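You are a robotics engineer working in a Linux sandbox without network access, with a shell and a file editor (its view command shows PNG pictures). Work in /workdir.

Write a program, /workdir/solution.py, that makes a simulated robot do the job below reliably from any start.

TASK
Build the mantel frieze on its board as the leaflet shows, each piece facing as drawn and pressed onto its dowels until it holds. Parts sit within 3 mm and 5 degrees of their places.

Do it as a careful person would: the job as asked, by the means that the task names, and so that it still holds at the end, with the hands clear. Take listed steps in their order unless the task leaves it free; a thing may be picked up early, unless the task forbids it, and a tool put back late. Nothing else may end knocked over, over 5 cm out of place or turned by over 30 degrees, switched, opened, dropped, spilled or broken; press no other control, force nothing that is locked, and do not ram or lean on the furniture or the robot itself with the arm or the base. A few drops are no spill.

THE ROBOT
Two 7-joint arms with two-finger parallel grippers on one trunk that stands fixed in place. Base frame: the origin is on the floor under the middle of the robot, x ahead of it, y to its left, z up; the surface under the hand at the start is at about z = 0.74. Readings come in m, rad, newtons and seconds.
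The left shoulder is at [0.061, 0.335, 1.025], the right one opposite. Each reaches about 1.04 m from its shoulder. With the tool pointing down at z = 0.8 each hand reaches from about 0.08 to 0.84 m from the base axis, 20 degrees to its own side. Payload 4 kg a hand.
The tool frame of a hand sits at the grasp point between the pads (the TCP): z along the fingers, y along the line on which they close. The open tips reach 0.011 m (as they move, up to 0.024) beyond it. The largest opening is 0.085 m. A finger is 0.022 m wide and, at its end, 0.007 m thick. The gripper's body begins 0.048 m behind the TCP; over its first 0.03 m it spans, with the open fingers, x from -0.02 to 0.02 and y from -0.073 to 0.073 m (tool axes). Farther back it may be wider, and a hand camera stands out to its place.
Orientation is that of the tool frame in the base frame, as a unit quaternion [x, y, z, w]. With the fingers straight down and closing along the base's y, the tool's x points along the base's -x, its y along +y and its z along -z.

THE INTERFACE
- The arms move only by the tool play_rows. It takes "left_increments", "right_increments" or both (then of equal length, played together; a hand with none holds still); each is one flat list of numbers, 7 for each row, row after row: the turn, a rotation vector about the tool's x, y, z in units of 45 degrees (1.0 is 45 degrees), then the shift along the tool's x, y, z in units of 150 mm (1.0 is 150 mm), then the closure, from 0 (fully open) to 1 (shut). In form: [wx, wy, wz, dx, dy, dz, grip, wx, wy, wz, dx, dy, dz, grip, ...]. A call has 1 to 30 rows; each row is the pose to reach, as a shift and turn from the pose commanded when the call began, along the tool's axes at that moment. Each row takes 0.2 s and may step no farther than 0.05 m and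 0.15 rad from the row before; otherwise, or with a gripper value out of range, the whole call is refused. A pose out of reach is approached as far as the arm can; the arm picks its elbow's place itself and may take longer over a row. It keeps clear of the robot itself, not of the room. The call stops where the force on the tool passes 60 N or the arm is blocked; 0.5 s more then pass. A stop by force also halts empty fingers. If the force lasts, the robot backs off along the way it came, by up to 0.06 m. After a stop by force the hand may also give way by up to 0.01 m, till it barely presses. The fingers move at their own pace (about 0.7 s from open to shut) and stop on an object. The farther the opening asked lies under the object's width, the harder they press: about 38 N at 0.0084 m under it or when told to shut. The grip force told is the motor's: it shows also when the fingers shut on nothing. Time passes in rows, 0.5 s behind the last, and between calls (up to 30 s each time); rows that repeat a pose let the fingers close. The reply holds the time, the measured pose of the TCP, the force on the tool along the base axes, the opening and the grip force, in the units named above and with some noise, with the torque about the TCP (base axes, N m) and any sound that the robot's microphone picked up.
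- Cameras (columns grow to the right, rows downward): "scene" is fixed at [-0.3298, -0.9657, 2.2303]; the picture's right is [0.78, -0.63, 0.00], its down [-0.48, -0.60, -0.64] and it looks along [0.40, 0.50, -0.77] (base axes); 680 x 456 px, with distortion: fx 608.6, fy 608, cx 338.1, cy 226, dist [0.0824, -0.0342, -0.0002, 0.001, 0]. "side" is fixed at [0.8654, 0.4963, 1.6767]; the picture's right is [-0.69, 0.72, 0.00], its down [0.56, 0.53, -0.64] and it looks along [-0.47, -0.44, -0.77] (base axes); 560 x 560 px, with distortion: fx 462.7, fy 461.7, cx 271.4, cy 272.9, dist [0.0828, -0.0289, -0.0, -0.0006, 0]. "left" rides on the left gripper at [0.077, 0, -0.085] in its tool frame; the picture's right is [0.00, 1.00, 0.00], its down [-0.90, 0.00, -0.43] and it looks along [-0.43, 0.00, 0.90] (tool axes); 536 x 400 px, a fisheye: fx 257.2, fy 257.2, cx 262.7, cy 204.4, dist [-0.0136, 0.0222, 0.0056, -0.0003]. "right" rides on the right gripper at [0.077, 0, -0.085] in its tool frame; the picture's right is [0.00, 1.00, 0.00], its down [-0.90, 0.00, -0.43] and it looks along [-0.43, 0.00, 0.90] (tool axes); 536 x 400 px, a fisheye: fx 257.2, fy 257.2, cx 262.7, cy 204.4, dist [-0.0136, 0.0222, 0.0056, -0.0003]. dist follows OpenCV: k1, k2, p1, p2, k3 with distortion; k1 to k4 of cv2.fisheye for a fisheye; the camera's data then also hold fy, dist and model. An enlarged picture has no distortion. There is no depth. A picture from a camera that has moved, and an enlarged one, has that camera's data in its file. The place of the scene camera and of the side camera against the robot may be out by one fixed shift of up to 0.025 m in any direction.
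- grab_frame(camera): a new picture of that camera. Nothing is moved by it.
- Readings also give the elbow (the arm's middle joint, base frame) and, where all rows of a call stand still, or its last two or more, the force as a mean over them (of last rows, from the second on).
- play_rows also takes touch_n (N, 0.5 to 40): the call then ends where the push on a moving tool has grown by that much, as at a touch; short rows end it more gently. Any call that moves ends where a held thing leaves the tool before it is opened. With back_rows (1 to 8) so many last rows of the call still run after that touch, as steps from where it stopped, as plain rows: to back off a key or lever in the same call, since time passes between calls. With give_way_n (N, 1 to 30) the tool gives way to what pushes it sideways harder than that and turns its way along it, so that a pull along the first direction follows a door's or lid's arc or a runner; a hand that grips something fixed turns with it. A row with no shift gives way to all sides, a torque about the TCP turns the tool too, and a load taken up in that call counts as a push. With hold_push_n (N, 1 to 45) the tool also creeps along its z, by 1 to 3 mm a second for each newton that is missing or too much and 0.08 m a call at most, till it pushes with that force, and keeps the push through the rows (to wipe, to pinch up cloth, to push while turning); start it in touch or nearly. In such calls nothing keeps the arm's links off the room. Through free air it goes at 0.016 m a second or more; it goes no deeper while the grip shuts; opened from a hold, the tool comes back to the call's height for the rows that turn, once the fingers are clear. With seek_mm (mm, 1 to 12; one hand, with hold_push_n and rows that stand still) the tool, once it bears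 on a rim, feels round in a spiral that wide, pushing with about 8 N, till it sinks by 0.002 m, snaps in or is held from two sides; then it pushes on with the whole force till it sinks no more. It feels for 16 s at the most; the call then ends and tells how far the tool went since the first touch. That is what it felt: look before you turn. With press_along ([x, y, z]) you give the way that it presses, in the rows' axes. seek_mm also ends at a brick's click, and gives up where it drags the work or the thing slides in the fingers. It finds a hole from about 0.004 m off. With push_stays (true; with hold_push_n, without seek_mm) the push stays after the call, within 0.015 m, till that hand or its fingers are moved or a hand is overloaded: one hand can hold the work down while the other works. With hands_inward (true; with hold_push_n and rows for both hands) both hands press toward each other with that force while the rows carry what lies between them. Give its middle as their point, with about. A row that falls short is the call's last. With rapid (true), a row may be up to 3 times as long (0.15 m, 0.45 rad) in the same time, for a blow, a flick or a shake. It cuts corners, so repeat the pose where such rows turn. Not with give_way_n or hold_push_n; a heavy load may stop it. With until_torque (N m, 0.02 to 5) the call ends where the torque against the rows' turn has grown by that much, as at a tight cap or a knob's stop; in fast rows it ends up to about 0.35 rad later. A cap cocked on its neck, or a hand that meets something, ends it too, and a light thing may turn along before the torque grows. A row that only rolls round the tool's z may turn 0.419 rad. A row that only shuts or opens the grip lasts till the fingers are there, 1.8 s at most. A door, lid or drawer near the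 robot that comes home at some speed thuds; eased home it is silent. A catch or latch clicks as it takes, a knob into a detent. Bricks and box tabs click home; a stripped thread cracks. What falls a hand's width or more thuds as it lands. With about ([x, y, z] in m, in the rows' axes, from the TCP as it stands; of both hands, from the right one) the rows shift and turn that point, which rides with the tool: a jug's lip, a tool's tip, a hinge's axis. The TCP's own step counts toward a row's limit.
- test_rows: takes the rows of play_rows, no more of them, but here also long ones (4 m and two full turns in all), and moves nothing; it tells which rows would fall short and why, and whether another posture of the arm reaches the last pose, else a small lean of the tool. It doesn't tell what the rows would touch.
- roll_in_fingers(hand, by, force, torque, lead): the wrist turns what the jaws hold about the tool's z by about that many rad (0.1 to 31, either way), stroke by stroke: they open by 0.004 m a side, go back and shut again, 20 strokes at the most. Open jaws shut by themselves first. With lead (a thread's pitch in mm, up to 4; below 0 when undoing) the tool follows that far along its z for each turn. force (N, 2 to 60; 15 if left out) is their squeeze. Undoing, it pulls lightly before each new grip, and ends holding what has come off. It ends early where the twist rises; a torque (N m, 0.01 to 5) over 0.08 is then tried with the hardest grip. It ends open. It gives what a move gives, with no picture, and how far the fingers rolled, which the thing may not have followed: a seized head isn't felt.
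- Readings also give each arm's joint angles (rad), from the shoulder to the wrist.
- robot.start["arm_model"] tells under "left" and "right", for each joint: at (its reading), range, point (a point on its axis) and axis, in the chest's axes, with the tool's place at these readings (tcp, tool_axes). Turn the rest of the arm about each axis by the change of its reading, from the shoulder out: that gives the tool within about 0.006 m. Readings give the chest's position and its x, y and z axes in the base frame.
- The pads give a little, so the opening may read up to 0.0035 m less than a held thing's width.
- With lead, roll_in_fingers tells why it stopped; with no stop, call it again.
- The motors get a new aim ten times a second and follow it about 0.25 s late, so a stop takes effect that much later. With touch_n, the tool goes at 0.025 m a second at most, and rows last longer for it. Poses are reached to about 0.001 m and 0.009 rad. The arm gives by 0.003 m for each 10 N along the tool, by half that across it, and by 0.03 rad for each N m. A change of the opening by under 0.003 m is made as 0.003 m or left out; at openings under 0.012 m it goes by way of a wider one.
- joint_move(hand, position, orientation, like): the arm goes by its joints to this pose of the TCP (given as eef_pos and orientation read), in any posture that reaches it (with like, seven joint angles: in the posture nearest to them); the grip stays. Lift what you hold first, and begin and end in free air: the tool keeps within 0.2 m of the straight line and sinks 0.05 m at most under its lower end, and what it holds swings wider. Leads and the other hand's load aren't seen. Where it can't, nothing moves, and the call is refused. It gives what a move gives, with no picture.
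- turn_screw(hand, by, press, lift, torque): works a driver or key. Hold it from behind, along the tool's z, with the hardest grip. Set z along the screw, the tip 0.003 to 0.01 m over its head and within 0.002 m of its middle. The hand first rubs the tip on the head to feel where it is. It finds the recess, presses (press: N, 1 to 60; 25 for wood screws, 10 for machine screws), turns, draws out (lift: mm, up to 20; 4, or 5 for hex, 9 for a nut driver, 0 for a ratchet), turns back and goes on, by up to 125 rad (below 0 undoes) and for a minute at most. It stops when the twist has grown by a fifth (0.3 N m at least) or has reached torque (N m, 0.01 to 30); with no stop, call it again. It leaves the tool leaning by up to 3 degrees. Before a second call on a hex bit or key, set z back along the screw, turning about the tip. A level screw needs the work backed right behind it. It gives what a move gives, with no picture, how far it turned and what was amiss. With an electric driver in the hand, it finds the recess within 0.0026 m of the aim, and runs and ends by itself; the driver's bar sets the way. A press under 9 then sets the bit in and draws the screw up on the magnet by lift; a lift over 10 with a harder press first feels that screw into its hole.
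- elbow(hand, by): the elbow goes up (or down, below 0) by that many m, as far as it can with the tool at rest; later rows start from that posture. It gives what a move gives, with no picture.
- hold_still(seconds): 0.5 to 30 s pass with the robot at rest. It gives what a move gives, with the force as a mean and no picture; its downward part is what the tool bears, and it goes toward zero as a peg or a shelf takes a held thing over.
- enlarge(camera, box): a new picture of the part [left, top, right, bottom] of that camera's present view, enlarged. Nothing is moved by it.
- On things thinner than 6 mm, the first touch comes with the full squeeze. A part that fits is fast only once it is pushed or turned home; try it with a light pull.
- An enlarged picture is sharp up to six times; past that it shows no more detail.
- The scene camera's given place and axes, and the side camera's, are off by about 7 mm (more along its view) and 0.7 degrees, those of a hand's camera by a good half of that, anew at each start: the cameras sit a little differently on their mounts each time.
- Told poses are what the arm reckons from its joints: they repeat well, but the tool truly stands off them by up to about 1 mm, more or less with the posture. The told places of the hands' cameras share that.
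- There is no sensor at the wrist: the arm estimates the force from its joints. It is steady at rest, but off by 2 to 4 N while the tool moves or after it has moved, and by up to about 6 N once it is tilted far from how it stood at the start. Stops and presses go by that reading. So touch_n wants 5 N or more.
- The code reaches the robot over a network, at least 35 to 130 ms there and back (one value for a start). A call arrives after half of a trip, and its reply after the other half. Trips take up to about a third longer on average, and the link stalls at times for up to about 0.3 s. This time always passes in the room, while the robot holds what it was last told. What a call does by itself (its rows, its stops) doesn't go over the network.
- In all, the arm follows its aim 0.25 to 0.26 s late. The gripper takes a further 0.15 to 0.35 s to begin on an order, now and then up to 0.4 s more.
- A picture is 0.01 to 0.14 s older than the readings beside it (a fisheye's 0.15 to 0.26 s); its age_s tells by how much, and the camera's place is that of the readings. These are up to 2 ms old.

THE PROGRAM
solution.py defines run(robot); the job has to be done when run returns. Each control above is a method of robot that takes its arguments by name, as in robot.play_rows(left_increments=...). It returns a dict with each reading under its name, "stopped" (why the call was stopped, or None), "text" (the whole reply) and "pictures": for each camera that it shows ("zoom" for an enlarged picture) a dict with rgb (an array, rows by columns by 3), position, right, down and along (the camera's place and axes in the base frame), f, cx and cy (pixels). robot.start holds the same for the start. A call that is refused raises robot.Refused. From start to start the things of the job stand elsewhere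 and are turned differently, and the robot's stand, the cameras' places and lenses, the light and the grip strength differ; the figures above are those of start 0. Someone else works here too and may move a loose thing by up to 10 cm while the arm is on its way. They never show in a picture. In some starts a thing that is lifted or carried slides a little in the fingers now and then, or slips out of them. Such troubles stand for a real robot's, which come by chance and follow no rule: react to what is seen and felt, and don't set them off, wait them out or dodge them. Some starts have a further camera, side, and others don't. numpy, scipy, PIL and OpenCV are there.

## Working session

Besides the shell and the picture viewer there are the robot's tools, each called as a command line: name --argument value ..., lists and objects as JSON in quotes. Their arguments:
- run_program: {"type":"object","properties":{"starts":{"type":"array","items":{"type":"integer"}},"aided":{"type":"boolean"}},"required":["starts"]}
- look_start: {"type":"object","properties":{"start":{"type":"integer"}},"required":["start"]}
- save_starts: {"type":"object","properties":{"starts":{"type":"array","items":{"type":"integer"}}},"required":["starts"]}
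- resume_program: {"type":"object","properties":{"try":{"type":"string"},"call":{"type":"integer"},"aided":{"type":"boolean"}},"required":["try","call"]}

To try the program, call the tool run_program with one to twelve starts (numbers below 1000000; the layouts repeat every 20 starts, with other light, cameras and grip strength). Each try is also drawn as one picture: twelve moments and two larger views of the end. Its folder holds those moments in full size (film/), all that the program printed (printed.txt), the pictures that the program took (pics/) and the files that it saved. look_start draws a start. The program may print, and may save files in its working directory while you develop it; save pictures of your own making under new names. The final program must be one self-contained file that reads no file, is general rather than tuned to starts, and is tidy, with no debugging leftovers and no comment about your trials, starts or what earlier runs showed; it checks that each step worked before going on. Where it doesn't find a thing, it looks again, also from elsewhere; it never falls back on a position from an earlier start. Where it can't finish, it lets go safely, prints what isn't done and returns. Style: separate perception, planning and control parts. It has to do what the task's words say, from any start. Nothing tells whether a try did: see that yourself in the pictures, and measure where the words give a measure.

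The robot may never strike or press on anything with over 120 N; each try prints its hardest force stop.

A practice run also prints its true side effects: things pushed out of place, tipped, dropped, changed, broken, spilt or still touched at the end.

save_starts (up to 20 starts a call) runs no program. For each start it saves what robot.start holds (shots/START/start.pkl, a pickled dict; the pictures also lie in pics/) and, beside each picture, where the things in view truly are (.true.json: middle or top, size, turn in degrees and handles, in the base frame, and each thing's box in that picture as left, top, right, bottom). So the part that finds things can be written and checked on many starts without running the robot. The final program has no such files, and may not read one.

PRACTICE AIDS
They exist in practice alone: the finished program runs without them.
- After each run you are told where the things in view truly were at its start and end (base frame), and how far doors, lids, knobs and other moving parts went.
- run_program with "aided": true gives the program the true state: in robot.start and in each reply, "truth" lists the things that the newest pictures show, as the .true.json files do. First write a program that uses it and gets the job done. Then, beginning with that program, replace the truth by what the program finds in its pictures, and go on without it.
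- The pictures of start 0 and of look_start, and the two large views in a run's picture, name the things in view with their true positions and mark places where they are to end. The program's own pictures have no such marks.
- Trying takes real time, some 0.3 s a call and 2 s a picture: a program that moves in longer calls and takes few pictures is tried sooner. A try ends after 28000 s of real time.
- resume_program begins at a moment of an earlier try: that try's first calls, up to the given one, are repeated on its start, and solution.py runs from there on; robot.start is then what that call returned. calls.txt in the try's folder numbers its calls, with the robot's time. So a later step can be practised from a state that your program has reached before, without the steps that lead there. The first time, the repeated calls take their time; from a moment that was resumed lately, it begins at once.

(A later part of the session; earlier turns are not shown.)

```bash
cd /workdir && cat src/70_job.py | head -330
```

```text
# ======================================================================================
# Control, part 2: moving about, and looking
# ======================================================================================

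class Scout:
    """Moves the hands through free air, and uses their cameras to learn the scene."""

    SURVEY = ((0.40, 0.47, 0, -8), (0.40, 0.18, 0, -8),         # the camera's x and y; yaw, pitch
              (0.66, 0.10, 180, -12), (0.66, 0.50, 180, -12))
    SURVEY_HEIGHT = 1.16
    WIDE = box_corners((-0.75, -1.0, 1), (0.75, 0.55, 1))        # in the camera's frame
    CALIBRATION = ((170, 0, 0.11), (80, -15, 0.13), (0, 0, 0.13), (0, -25, 0.03), (0, 22, 0.05))    # yaw, pitch, y
    EASY_POSTURE = (-0.8, 0.4, 0.0, 1.9, 0.0, 1.1, 0.0)

    def __init__(self, body, scene, planner):
        self.body, self.scene, self.planner = body, scene, planner

    def go(self, arm, goal, tolerance=5 * MM):
        arrived = self.body.play(arm, self.planner.route(arm, goal) + [goal] * 2)
        miss = to_twist(inverse(goal) @ arm.pose)
        if not arrived or max(np.linalg.norm(miss[:3]), 0.1 * np.linalg.norm(miss[3:])) > tolerance:
            self.planner.failures.append((arm, goal))
            raise Setback(f"the {arm.name} hand did not get to its pose")

    def park(self, arm):
        if np.linalg.norm(arm.aim[:3, 3] - arm.home[:3, 3]) > 0.03:
            self.go(arm, arm.home, 0.03)

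    def make_ready(self, arm):
        """Clear the other arm out of the way, and unwind this one if its shoulder has flipped."""
        if not self.body.other(arm).load:
            self.park(self.body.other(arm))
        if not arm.load and (np.abs(arm.joints[[0, 2]]).max() > 2.2 or arm.joints[1] < -0.3):
            self.park(arm)
            self.body.change_posture(arm, self.EASY_POSTURE)

    def take_viewpoint(self, arms, target, distance, sight=-EZ, **wishes):
        """Bring the camera of the arm that suits best to look at the target; returns that arm."""
        choices = [(*self.planner.viewpoint(arm, target, distance, sight, **wishes), arm) for arm in arms]
        _, tool, arm = min(choices, key=lambda choice: choice[0])
        if tool is None:
            raise Setback("there is no pose to look from")
        self.make_ready(arm)
        self.go(arm, tool, 0.02)
        return arm

    def look_at(self, target, distance, field, sight=-EZ, **wishes):
        """A picture of the field, which is a set of points round the target."""
        return self.body.look(self.take_viewpoint(self.body.arms, target, distance, sight, **wishes), field)

    def survey(self, nudge):
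        """Wide pictures of the whole table, as {arm: views}."""
        views = {arm: [] for arm in self.body.arms}
        for arm in self.body.arms:
            self.make_ready(arm)
            arm.opening = MAX_OPENING       # shut fingers would hide the middle of the picture
            for x, y, yaw, pitch in self.SURVEY:
                tool = hand_pose((0, 0, 0), yaw * DEG, pitch * DEG)
                tool[:3, 3] = np.add((x, y * arm.side, self.SURVEY_HEIGHT), nudge) - (tool @ arm.mount)[:3, 3]
                self.go(arm, arm.reach.pulled_in(tool), 0.03)
                views[arm].append(self.body.look_ahead(arm, self.WIDE, 4 * MM))
            change = table_warmth(views[arm])
            arm.table_warmth += change
            for view in views[arm]:
                view.warmth -= change
        return views

    def calibrate(self, arm):
        """Find how the camera truly sits on the hand, from pictures of the board's dowels."""
        views, fits = [], []
        for yaw, pitch, y in self.CALIBRATION:
            board = self.scene.board
            target = board[:3, 3] + EY * y * arm.side
            attitude = hand_pose((0, 0, 0), yaw * DEG * arm.side, pitch * DEG)
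            self.take_viewpoint([arm], target, 0.21, attitude[:3, :3] @ CLEAR_SIGHT, attitude=attitude)
            view = self.body.look(arm, target + box_corners((-0.1, -0.1, 0), (0.1, 0.1, 0)))
            ways = [board] if fits else [board, board @ turn(EZ, np.pi)]
            fit = max((fit_board(view, way, [0.006, 0.006, 0.005, 0.01, 0.01, 0.02], (24, 12, 5, 3)) for way in ways),
                      key=lambda fit: fit.matches[0].weights.sum())
            if len(fit.matches[0].points) >= 12:
                views.append(view)
                fits.append(fit)
                self.scene.board = fit.pose
        if len(fits) < 4:
            raise Setback("the board's dowels did not show")
        mount, board, scatter = solve_mount(views, fits, arm.mount, self.scene.board)
        if scatter > 2:
            raise Setback("the pictures of the board did not agree")
        arm.mount, arm.board = mount, board

    def take_bearings(self, nudge):
        scene, survey = self.scene, self.survey(nudge)
        views = [view for arm_views in survey.values() for view in arm_views]
        overview = Overview(views, scene.table_height)
        scene.board = overview.board()
        if scene.board is None:
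            raise Setback("the board was not found")
        scene.stand = overview.stand(scene.board)
        for arm in self.body.arms[::-1]:
            self.calibrate(arm)
            for view in survey[arm]:
                view.camera = view.tool @ arm.mount
        middle = np.mean([arm.board[:3, 3] for arm in self.body.arms], 0)
        scene.board = shift(*middle) @ turn(EZ, heading(arm.board))
        scene.table_height = middle[2] - BOARD_THICKNESS * MM
        overview = Overview(views, scene.table_height)
        scene.table_outline, scene.stand = overview.table_outline(), overview.stand(scene.board)
        refresh(scene, views, scene.table_outline.min(0), scene.table_outline.max(0))

    def survey_again(self, nudge):
        scene, views = self.scene, [view for arm_views in self.survey(nudge).values() for view in arm_views]
        doubted = [piece for piece in scene.loose if scene.surplus(piece.kind) > 0]
        refresh(scene, views, scene.table_outline.min(0), scene.table_outline.max(0), doubted)
        scene.blocked, scene.is_stale = [], False

    def whole_view(self, piece, border=0.025):
        """A picture of the piece with a border round it, and the corners of that field."""
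        corners = apply(piece.pose, box_corners(piece.kind.low - border, piece.kind.high + border))
        if piece.kind.is_long:
            return self.look_at(piece.middle, 0.275 + border, corners, wide=piece.pose[:3, 1]), corners
        return self.look_at(piece.middle, 0.175 + border, corners), corners

    def ends(self, piece):
        """A strip's ends, each with the level direction it faces; first the one that is easier to look at."""
        outward = unit(piece.pose[:3, 1] * (1, 1, 0))
        ends = [(piece.middle + side * piece.kind.high[1] * outward, side * outward) for side in (1, -1)]
        return sorted(ends, key=lambda end: min(self.planner.viewpoint(arm, end[0], 0.19, -EZ - 1.1 * end[1])[0]
                                                for arm in self.body.arms))

    def inspect(self, piece):
        """Identify a piece on the table anew from close by; returns what is found in its stead."""
        view, corners = self.whole_view(piece)
        found = refresh(self.scene, [view], corners.min(0)[:2] - 0.03, corners.max(0)[:2] + 0.03, [piece])
        found = [new for new in found if new.kind.hull.distance(apply(inverse(new.pose), piece.middle)) < 0.01]
        for new in found:
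            for end, outward in self.ends(new) if new.kind.is_long else ():
                end_view = self.look_at(end, 0.19, end + box_corners((-0.035,) * 3, (0.035,) * 3), -EZ - 1.1 * outward)
                if read_profile(new, end_view, [view], self.scene.table_height) > 0.9:
                    break
            new.inspected = True
        return found

    def seek(self, lost):
        """Look for a piece that has been moved, or has fallen, near where it was."""
        scene, kind = self.scene, lost.kind
        scene.forget([lost])
        point, outward, radius = lost.middle, EY, 0.15
        sights = [(0, 0.35, -1), (0.35, 0, -1), (0, -0.35, -1)]
        if kind.is_long:
            lost.pose = kind.settled(lost.pose, scene.table_height)
            view, corners = self.whole_view(lost, 0.08)
            found = refresh(scene, [view], corners.min(0)[:2], corners.max(0)[:2])
            strips = [piece for piece in found if piece.kind.is_long]
            if any(gap_round(scene, piece) > 5 * MM for piece in strips):
                return
            scene.forget(found)
            (point, outward), radius = self.ends((strips or [lost])[0])[0], 0.11
            sights = [-EZ - ahead * outward + aside * np.cross(EZ, outward)
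                      for ahead, aside in ((0.3, 0.35), (0.8, 0), (0.3, -0.35))]
        point = np.r_[point[:2], scene.table_height]
        field = point + box_corners((-radius, -radius, 0), (radius, radius, 0))
        views = [self.look_at(point, 2 * radius, field, sight) for sight in sights]
        piece = search(scene, views, kind, point, radius, outward)
        if piece and piece.askew and kind.is_long:
            views.append(self.whole_view(piece)[0])
            rough, piece.pose = piece.pose, fit_freely(scene, views, piece, 4 * MM, point).pose
            if not is_possible(scene, piece):
                piece.pose = rough

    def search_further(self, kind):
        """Look for a piece that the scene lacks: each step of this generator looks somewhere else."""
        yield self.survey_again((0.03, 0, -0.02))
        for x, y in ((0.04, 0), (-0.06, 0), (-0.16, 0)) if kind.is_long else ((0, 0.17), (0, 0), (0, -0.17)):
            yield self.seek(Piece(kind, self.scene.board @ shift(x, y)))
        yield self.survey_again((-0.03, 0.04, -0.04))

    def candidates(self, kind):
        """The loose pieces of this kind, or else those that may have been taken for another kind."""
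        loose = self.scene.loose
        return ([piece for piece in loose if piece.kind is kind]
                or [piece for piece in loose if piece.kind.is_long == kind.is_long
                    and self.scene.surplus(piece.kind) > 0 and not piece.inspected and not piece.askew])

    def find(self, kind, near):
        """A loose piece of this kind that has just been seen from close by, or None."""
        searches = self.search_further(kind)
        for _ in range(30):
            if not self.candidates(kind) and not any(self.candidates(kind) for _ in searches):
                break
            piece = min(self.candidates(kind), key=lambda piece: np.linalg.norm(piece.middle - near) - piece.askew)
            if piece.askew and piece.inspected:
                piece.inspected = False     # whatever is done next may shift it
                return piece
            found = [] if piece.askew else self.inspect(piece)
            for new in found:
                if new.kind is kind:
                    return new
            if not found:
                self.seek(piece)
        return None


# ======================================================================================
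# Control, part 3: handling one piece
# ======================================================================================

class Handler:
    """Picks a piece up, sets it down or onto its dowels, and presses it home."""

    CLOSE = box_corners((-0.7, -0.65, 1), (0.7, 0.65, 1))        # in the camera's frame
    HOVER = 35 * MM
    OVER_DOWELS = (DOWEL_HEIGHT + 2.5) * MM
    SEATED = 3.5 * MM           # a piece that has dropped onto its dowels stands lower than this
    ASIDE = 2.5 * MM            # a piece comes down this much farther from its neighbours
    GIVE = 0.15 * MM            # by this much the hand gives way to each newton from the side
    PRESS_FORCE = 42.0

    def __init__(self, body, scene, planner, scout):
        self.body, self.scene, self.planner, self.scout = body, scene, planner, scout

    def over(self, tool):
        """The pose that the fingers come down from: above, and square to the line they close on."""
        return shift(*self.HOVER * unit(EZ - tool[2, 1] * tool[:3, 1])) @ tool

    def approach(self, arm, tool, width):
        self.scout.make_ready(arm)
        arm.opening = min(width + FINGER_SLACK, MAX_OPENING)
        self.scout.go(arm, self.over(tool))

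    def grasp(self, arm, piece, tool, width):
        self.body.glide(arm, tool, step=0.005, touch_n=9)
        if np.linalg.norm(arm.pose[:3, 3] - tool[:3, 3]) > 3 * MM:
            self.planner.failures.append((arm, tool))
            raise Setback(f"the fingers met something on their way to the {piece.kind.name}")
        self.body.set_fingers(arm, 0.0)
        if not -3.5 * MM < arm.width - width < 2 * MM:
            self.planner.failures.append((arm, tool))
            raise Setback(f"the fingers did not close on the {piece.kind.name} as they should")
        arm.load, arm.hold, arm.load_width = piece, inverse(piece.pose) @ tool, width

    def check_load(self, arm):
        arm.load.pose = arm.pose @ inverse(arm.hold)
        if arm.width < arm.load_width - 4.5 * MM:
            raise Setback(f"the {arm.load.kind.name} slipped in the fingers")

    def pick(self, move):
        arm, piece = move.arm, move.piece
        grip = inverse(piece.pose) @ move.start @ move.hold
        self.approach(arm, piece.pose @ grip, move.width)
        if not track(self.scene, self.body.look_ahead(arm, self.CLOSE), piece):
            raise Setback(f"the {piece.kind.name} is not where it was")
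        piece.pose = piece.pose @ grip @ inverse(move.hold)
        self.body.glide(arm, self.over(piece.pose @ move.hold), rest=0)
        self.grasp(arm, piece, piece.pose @ move.hold, move.width)
        piece.askew = False
        self.body.glide(arm, shift(z=self.HOVER) @ arm.aim, step=0.012, rest=0)
        self.check_load(arm)

    def ease_off(self, arm):
        """Take back the part of a downward move that only loaded the arm."""
        overtravel = arm.pose[2, 3] - arm.aim[2, 3]
        if overtravel > 1.5 * MM:
            self.body.glide(arm, shift(z=overtravel - 0.5 * MM) @ arm.aim, rest=0)

    def release(self, arm):
        """Open the fingers a little, and draw them up off the piece."""
        arm.load = None
        self.body.set_fingers(arm, arm.width + FINGER_SLACK)
        self.body.glide(arm, self.over(arm.aim), step=0.012, rest=0)

    def sight_load(self, arm, at_board, observer=None, search=False):
        """Measure the load's pose, and the board's beside it; returns the arm's own view."""
        scene, piece = self.scene, arm.load
        self.check_load(arm)
        views = [self.body.look_ahead(arm, self.CLOSE)]
        tool = views[0].tool
        if at_board:
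            scene.set_board(board_in_view(scene, views[0], arm.board, piece.middle))
        if observer:
            end = piece.middle + piece.pose[:3, 1] * 0.19 * np.sign(piece.pose[1, 1] * observer.side)
            view = self.body.look(observer, end + box_corners((-0.06, -0.06, -0.05), (0.06, 0.06, 0.03)))
            view.camera = scene.board @ inverse(board_in_view(scene, view, observer.board, end)) @ view.camera
            views.append(view)
        fit = locate_held(scene, views, piece, tool, search)
        if fit.support < FOUND and not search:
            fit = locate_held(scene, views, piece, tool, True)
        if fit.support < FOUND:
            raise Setback(f"the {piece.kind.name} does not lie in the fingers as it should")
        piece.pose, arm.hold = fit.pose, inverse(fit.pose) @ tool
        return views[0]

    def carry(self, arm, goal):
        self.scout.go(arm, goal @ arm.hold)
        self.check_load(arm)

    def shift_load(self, arm, goal, **options):
        """A short move that takes the load from its measured pose to the goal."""
        self.body.glide(arm, goal @ inverse(arm.load.pose) @ arm.aim, step=0.008, **options)
        self.check_load(arm)

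    def set_down(self, arm, goal):
        piece = arm.load
        self.carry(arm, shift(z=self.HOVER) @ goal)
        self.sight_load(arm, False, search=True)
        self.shift_load(arm, shift(z=self.HOVER) @ goal, rest=0)
        self.shift_load(arm, shift(z=-1 * MM) @ goal, touch_n=8)
        if piece.middle[2] - apply(goal, piece.kind.middle)[2] > 5 * MM:
            self.scene.blocked.append((goal, piece.kind.boxes))
            self.scene.is_stale = True
            raise Setback(f"something is in the way under the {piece.kind.name}")
        piece.pose = shift(*(piece.middle - apply(goal, piece.kind.middle))[:2]) @ goal
        self.release(arm)

    def pass_on(self, move):
        """Carry the load to where the other hand takes it, and draw back."""
        giver, taker, piece = move.arm, move.onward.arm, move.piece
        self.carry(giver, move.goal)
        self.sight_load(giver, False, search=True)
        tool = piece.pose @ move.onward.hold
        self.scout.make_ready(taker)
        taker.opening = min(move.onward.width + FINGER_SLACK, MAX_OPENING)
        self.scout.go(taker, tool @ STAND_OFF)
        try:
            self.body.glide(taker, tool @ shift(z=-self.HOVER), rest=0)
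            self.grasp(taker, piece, tool, move.onward.width)
        finally:
            idle = giver if taker.load else taker
            idle.load = None
            self.body.set_fingers(idle, max(idle.opening, idle.width + FINGER_SLACK))
            self.body.glide(idle, idle.aim @ STAND_OFF, step=0.012)
```

```bash
cd /workdir && sed -n 331,600p src/70_job.py; cat src/60_control.py
```

```text
        self.scout.park(giver)

    def empty(self, arm):
        """Get rid of whatever is between the fingers: a load is left on a free part of the table."""
        piece = arm.load
        if piece:
            self.body.set_fingers(arm, 0.0)
            piece.pose = arm.pose @ inverse(arm.hold)
            if arm.width > 6 * MM:
                self.scout.make_ready(arm)
                goal = self.planner.resting_place(arm)
                if goal is not None:
                    self.scout.go(arm, shift(z=self.HOVER) @ goal @ arm.hold, 0.01)
                self.body.glide(arm, shift(z=-self.HOVER - 0.015) @ arm.aim, step=0.005, touch_n=7)
                piece.pose = arm.pose @ inverse(arm.hold)
            arm.load = None
        if arm.opening == 0 and arm.width > 3 * MM:
            self.release(arm)

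    def hole_offsets(self, piece, place):
        """How far the piece's holes stand from where they would be at that place, in its axes."""
        holes = np.c_[piece.kind.holes * MM, np.zeros(len(piece.kind.holes))]
        return apply(inverse(place) @ piece.pose, holes) - holes

    def line_up(self, arm, goal, observer):
        """Bring the holes of the load, which has just been sighted, to where they are at the goal."""
        for _ in range(3):
            self.shift_load(arm, goal)
            if not observer:
                return
            self.sight_load(arm, True, observer)
            if np.abs(self.hole_offsets(arm.load, goal)[:, :2]).max() < 0.6 * MM:
                return

    def slide_on(self, arm, goal):
        """Lower the load onto its dowels.  Where it sticks, give way to the side and wriggle it."""
        tare, tool = arm.force, shift(z=-1 * MM) @ goal @ inverse(arm.load.pose) @ arm.aim
        self.body.glide(arm, tool, step=0.008, touch_n=14, pressing=True)
        for radius in (0.5 * MM, 1.0 * MM):
            height = arm.pose[2, 3] - tool[2, 3]
            if height < self.SEATED + 1 * MM:
                break
            middle = shift(*(arm.force - tare)[:2] * self.GIVE, max(height - 6.5 * MM, 0)) @ tool
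            wriggle = [shift(*point) @ middle for point in circle(radius, 6)]
            self.body.play(arm, [middle, *wriggle, middle, middle], pressing=True)
        self.ease_off(arm)
        self.check_load(arm)

    def insert(self, move):
        """Bring the load over its dowels by eye, and slide it onto them."""
        scene, arm, piece = self.scene, move.arm, move.arm.load
        kind, place = piece.kind, inverse(scene.board) @ move.goal

        def over(height, aside=0.0):
            return scene.board @ shift(x=aside * kind.away, z=height) @ place

        beside = [other.kind.high[2] for other in scene.placed if abs(other.slot[0, 3] - place[0, 3]) < 0.045]
        clear = max(beside, default=DOWEL_HEIGHT * MM) + 0.014
        self.carry(arm, over(clear, self.ASIDE))
        observer = self.body.other(arm) if kind.is_long else None
        if observer:
            end = apply(over(0.02), (0, 0.2 * observer.side * np.sign(move.goal[1, 1]), 0))
            self.scout.take_viewpoint([observer], end, 0.19, (0.3 * -kind.away, -0.6 * observer.side, -1))
        self.sight_load(arm, True, observer, search=True)
        self.shift_load(arm, over(clear, self.ASIDE), rest=0)
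        self.shift_load(arm, over(self.OVER_DOWELS, self.ASIDE), touch_n=10)
        self.sight_load(arm, True, observer)
        self.body.sounds = ""
        for _ in range(4):
            if self.planner.clearance(arm, over(0)[None])[0] < -0.5 * MM:
                raise Setback(f"the {kind.name} has slid too far in the fingers")
            self.line_up(arm, over(self.OVER_DOWELS), observer)
            self.slide_on(arm, over(0))
            if self.is_seated(arm, place, observer) or not self.draw_off(arm, place, observer):
                break
        else:
            raise Setback(f"the {kind.name} does not go onto its dowels")
        piece.slot, piece.pose = move.slot, scene.board @ move.slot
        self.release(arm)

    def is_seated(self, arm, place, observer):
        """Whether the load sits low on the dowels of this place on the board."""
        if "snap" in self.body.sounds:
            return True
        self.sight_load(arm, True, observer)
        offsets = np.abs(self.hole_offsets(arm.load, self.scene.board @ place)).max(0)
        return "snap" in self.body.sounds or (offsets[2] < self.SEATED and offsets[:2].max() < 4 * MM)

    def draw_off(self, arm, place, observer):
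        """Raise the load just clear of its dowels.  If it clings to them, lower it and return False."""
        height = self.hole_offsets(arm.load, self.scene.board @ place)[:, 2].min()
        self.body.glide(arm, shift(z=np.clip(self.OVER_DOWELS - height, 2 * MM, 6 * MM)) @ arm.aim)
        view = self.sight_load(arm, True, observer)
        height = self.hole_offsets(arm.load, self.scene.board @ place)[:, 2].min()
        rise = board_rise(self.scene, view, arm.board, arm.load.middle, height)
        clings = rise > 2.5 * MM or height - rise < self.SEATED
        if clings:
            self.body.glide(arm, shift(z=-max(rise, 0)) @ arm.pose, step=0.002, pressing=True)
        return not clings

    def point_at(self, arm, tool):
        """Shut the fingers in free air, and bring them just over this pose."""
        self.scout.make_ready(arm)
        if arm.opening > 0:
            self.body.glide(arm, self.planner.clear_above(arm), rest=0)
            self.body.set_fingers(arm, 0.0)
        self.scout.go(arm, shift(z=0.008) @ tool)

    def drag(self, piece):
        """Bear lightly on a piece that cannot be gripped where it lies, and slide it over the table."""
        choice = self.planner.drag(piece)
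        if choice is None:
            raise Setback(f"there is no way to bring the {piece.kind.name} to its place")
        arm, tool, way = choice
        self.point_at(arm, tool)
        self.body.glide(arm, shift(z=-0.008) @ tool, step=0.004, touch_n=6)
        bearing = shift(z=-2.5 * MM) @ arm.pose
        self.body.play(arm, [bearing] * 2 + straight(bearing, way @ bearing, 0.006) + [way @ bearing], pressing=True)
        self.body.glide(arm, shift(z=self.HOVER) @ arm.aim, step=0.012)
        piece.pose = way @ piece.pose

    def push(self, arm, tool):
        """Bear down at this pose with growing force; True if the piece is heard or felt to be home."""
        body = self.body
        body.glide(arm, shift(z=4 * MM) @ tool)
        tare, force = arm.force, np.zeros(3)
        lean_on = np.array([0, 0, -3.0 * MM])
        while body.glide(arm, shift(*lean_on) @ tool, step=0.004, pressing=True) and "snap" not in body.sounds:
            force = arm.force - tare
            if force[2] > self.PRESS_FORCE or lean_on[2] < -0.04:
                break
            lean_on += np.r_[force[:2] * self.GIVE, -np.clip((self.PRESS_FORCE + 3 - force[2]) * 0.4, 2, 5) * MM]
        is_down = force[2] > self.PRESS_FORCE and abs(arm.pose[2, 3] - tool[2, 3]) < 2.5 * MM
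        body.glide(arm, shift(z=0.012) @ tool, step=0.01, rest=1)
        return is_down or "snap" in body.sounds

    def press(self, piece):
        """Press a piece that sits on its dowels: in the middle, and if need be toward its ends."""
        reach = 0.8 * np.abs(piece.kind.holes).max(0) * MM
        is_home = []
        for offset in (0 * reach, reach, -reach):
            choice = None if "snap" in self.body.sounds else self.planner.press_pose(piece, offset)
            if choice:
                self.point_at(*choice)
                is_home.append(self.push(*choice))
        piece.holds = "snap" in self.body.sounds or any(is_home[-1:])
        if not piece.holds:
            piece.slot = None
            raise Setback(f"the {piece.kind.name} does not go home")


# ======================================================================================
# The job
# ======================================================================================

class Job:
    PATIENCE = 20       # steps for one piece

    def __init__(self, robot):
        self.body, self.scene = Body(robot), Scene()
        self.planner = Planner(self.scene, self.body.arms)
        self.scout = Scout(self.body, self.scene, self.planner)
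        self.handler = Handler(self.body, self.scene, self.planner, self.scout)
        self.focus = np.array([0.5, 0.0, 0.75])     # where a piece was last taken or left
        self.piece = None                           # the piece in work

    def missing(self):
        """The kinds of the pieces that do not yet hold on the board, in the leaflet's order."""
        return [kind for kind in LEAFLET_ORDER
                for _ in range(len(kind.slots) - sum(piece.holds for piece in self.scene.pieces if piece.kind is kind))]

    def move_one(self, kind):
        """Bring a piece of this kind onto its dowels or one stage nearer to them, or make room for it."""
        piece = self.scout.find(kind, self.focus)
        if piece is None:
            raise GiveUp(f"no {kind.name} is to be found")
        self.focus = piece.middle
        move = self.planner.next_move(piece) or self.planner.handover(piece) or self.make_room(piece)
        self.piece = move.piece if move else piece
        if move is None:
            self.handler.drag(piece)
            return
        self.handler.pick(move)
        if move.onward:
            self.handler.pass_on(move)
            move = move.onward
        if move.slot is None:
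            self.handler.set_down(move.arm, move.goal)
            self.focus = piece.middle
        else:
            self.handler.insert(move)

    def make_room(self, piece):
        """A move that takes a neighbour away from a piece that the fingers cannot get at, or None."""
        for neighbour in self.planner.crowding(piece):
            for other in [neighbour] if neighbour.askew else self.scout.inspect(neighbour):
                move = self.planner.move_aside(other, piece)
                if move:
                    return move
        return None

    def recover(self):
        """After a setback: empty the hands, and look for the piece that was in work."""
        for arm in self.body.arms:
            self.handler.empty(arm)
        if self.piece and self.piece.slot is None:
            self.focus = self.piece.middle
            self.scout.seek(self.piece)
        self.piece = None

    def step(self, attempt):
        unpressed = [piece for piece in self.scene.placed if not piece.holds]
        if self.scene.table_outline is None:
            self.scout.take_bearings(np.array([0.02, 0.02, -0.01]) * (attempt % 4))
        elif unpressed:
            self.piece = unpressed[0]
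            self.handler.press(self.piece)
        elif self.scene.is_stale:
            self.scout.survey_again((0, 0, 0))
        else:
            self.move_one(self.missing()[0])
        self.piece = None

    def fit_next(self):
        """Work on until one more piece holds."""
        count, trouble = len(self.missing()), None
        for attempt in range(self.PATIENCE):
            try:
                if trouble:
                    self.recover()
                self.step(attempt)
                trouble = None
            except Setback as setback:
                trouble = setback
            if len(self.missing()) < count:
                return
        raise GiveUp(trouble or f"the {self.missing()[0].name} gets no nearer to its place")

    def build(self):
        while self.missing():
            self.fit_next()

    def clear_hands(self):
        for arm in sorted(self.body.arms, key=lambda arm: arm.load is None):
            for _ in range(3):
                try:
                    self.handler.empty(arm)
                    self.scout.park(arm)
                    break
                except Setback as setback:
                    print(f"While clearing the hands: {setback}.")


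def run(robot):
    job = Job(robot)
    try:
        job.build()
        print("The frieze is built, and every piece holds.")
    except GiveUp as reason:
        print(f"Not finished: {reason}. Still to be fitted: {', '.join(kind.name for kind in job.missing())}.")
    job.clear_hands()
# ======================================================================================
# Control, part 1: the arms, through the robot's calls
# ======================================================================================

class Setback(Exception):
    """A step did not work out; the job goes on from a fresh look."""


class GiveUp(Exception):
    """The job cannot be finished."""


class Arm:
    """One arm: its readings, the pose it was last told to take, its camera and its load."""

    def __init__(self, name, start):
        self.name = name
        self.side = 1 if name == "left" else -1
        self.read(start)
        self.aim = self.pose
        self.opening = MAX_OPENING
        self.load, self.hold = None, None       # the piece in the fingers; the tool's pose in its frame
        self.load_width = 0.0
        self.lens = start["pictures"][name]
        self.told_mount = inverse(self.pose) @ told_camera_pose(self.lens)
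        self.mount = self.told_mount
        self.table_warmth = 0.0
        self.board = None                       # the board's pose as this arm reckons it
        self.reach = Reach(start["arm_model"][name], start)
        self.home = hand_pose((0.35, 0.62 * self.side, 1.0), np.pi)

    def read(self, reply):
        rotation = Rotation.from_quat(reply[self.name + "_orientation"]).as_matrix()
        self.pose = pose(rotation, reply[self.name + "_eef_pos"])
        self.force = np.array(reply.get(self.name + "_mean force", reply[self.name + "_force"]))
        self.width = reply[self.name + "_gripper_width"]
        self.joints = np.array(reply[self.name + "_joint angles"])

    def rows(self, poses):
        back, closure = inverse(self.aim), float(np.clip(1 - self.opening / MAX_OPENING, 0, 1))
        twists = [to_twist(back @ p) for p in poses]
        return [float(v) for t in twists for v in (*t[3:] / (np.pi / 4), *t[:3] / 0.15, closure)]

    def lens_box(self, points):
        """The part of the fisheye picture that holds these points."""
        x, y, z = apply(inverse(self.pose @ self.mount), points).T
        radius = np.hypot(x, y) + 1e-9
        angle = np.arctan2(radius, z)
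        bent = angle * np.polyval([*self.lens["dist"][::-1], 1], angle ** 2) * self.lens["f"] / radius
        pixels = np.c_[x * bent + self.lens["cx"], y * bent + self.lens["cy"]]
        size = np.array(self.lens["rgb"].shape[1::-1])
        low = np.clip(pixels.min(0), 0, size - 40)
        return [int(v) for v in (*low, *np.clip(pixels.max(0), low + 39, size - 1))]

    def blockers(self, tool, margin, count=None):
        return [(tool, Convex(box_corners(*box)), margin) for box in hand_boxes(self.width)[:count]]


class Body:
    """Both arms.  A path is a list of tool poses in the base frame, one for each row."""

    def __init__(self, robot):
        self.robot = robot
        self.arms = [Arm(name, robot.start) for name in ("left", "right")]
        self.sounds = ""

    def other(self, arm):
        return self.arms[1 - self.arms.index(arm)]

    def _call(self, control, **arguments):
        try:
            reply = getattr(self.robot, control)(**arguments)
        except self.robot.Refused as refusal:
            raise Setback(f"the robot refused a call: {refusal}")
        self.sounds += str(reply.get("heard", ""))
        return reply

    def _move(self, arm, goal, pressing, control, **arguments):
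        """One call that moves the arm toward the goal; False if the robot stopped it early."""
        reply = self._call(control, **arguments)
        for each in self.arms:
            each.read(reply)
        miss = to_twist(inverse(goal) @ arm.pose)
        share = 0 if pressing else 0.4 if np.linalg.norm(miss[:3]) < 1.5 * MM else 0.8
        arm.aim = arm.pose if reply["stopped"] else goal @ from_twist(share * miss)     # readings scatter round the aim
        if arm.load and "left the tool" in str(reply["stopped"]):
            raise Setback(f"the {arm.load.kind.name} slipped out of the fingers")
        return not reply["stopped"]

    def play(self, arm, path, pressing=False, **options):
        """Play the path; False if the robot stopped it early."""
        while path:
            path = straight(arm.aim, path[0], 0.048, turn_step=0.145) + path[1:]
            part, path = path[:20], path[20:]
            if not self._move(arm, part[-1], pressing, "play_rows", **{arm.name + "_increments": arm.rows(part)}, **options):
                return False
        return True

    def change_posture(self, arm, joints):
        """Keep the hand's pose, with the joints as near to these angles as can be."""
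        self._move(arm, arm.aim, False, "joint_move", hand=arm.name, position=arm.aim[:3, 3].tolist(),
                   orientation=Rotation.from_matrix(arm.aim[:3, :3]).as_quat().tolist(), like=list(joints))

    def glide(self, arm, goal, step=0.02, rest=2, **options):
        return self.play(arm, straight(arm.aim, goal, step) + [goal] * rest, **options)

    def set_fingers(self, arm, opening):
        arm.opening = min(opening, MAX_OPENING)
        self.play(arm, [arm.aim], pressing=True)

    def look(self, arm, points, margin=1.0 * MM):
        """An enlarged picture round these points; the view also tells where the tool was."""
        picture = self._call("enlarge", camera=arm.name, box=arm.lens_box(points))["pictures"]["zoom"]
        tool, other = told_camera_pose(picture) @ inverse(arm.told_mount), self.other(arm)
        tool[:3, 3] = arm.pose[:3, 3]       # the picture has the finer attitude, the arm the truer position
        view = View(picture, tool @ arm.mount, arm.blockers(tool, margin, 7) + other.blockers(other.pose, margin))
        view.tool = tool
        view.warmth -= arm.table_warmth
        return view

    def look_ahead(self, arm, field, margin=1.0 * MM):
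        """A picture of a field that is given in the camera's own frame."""
        return self.look(arm, apply(arm.pose @ arm.mount, field), margin)
```

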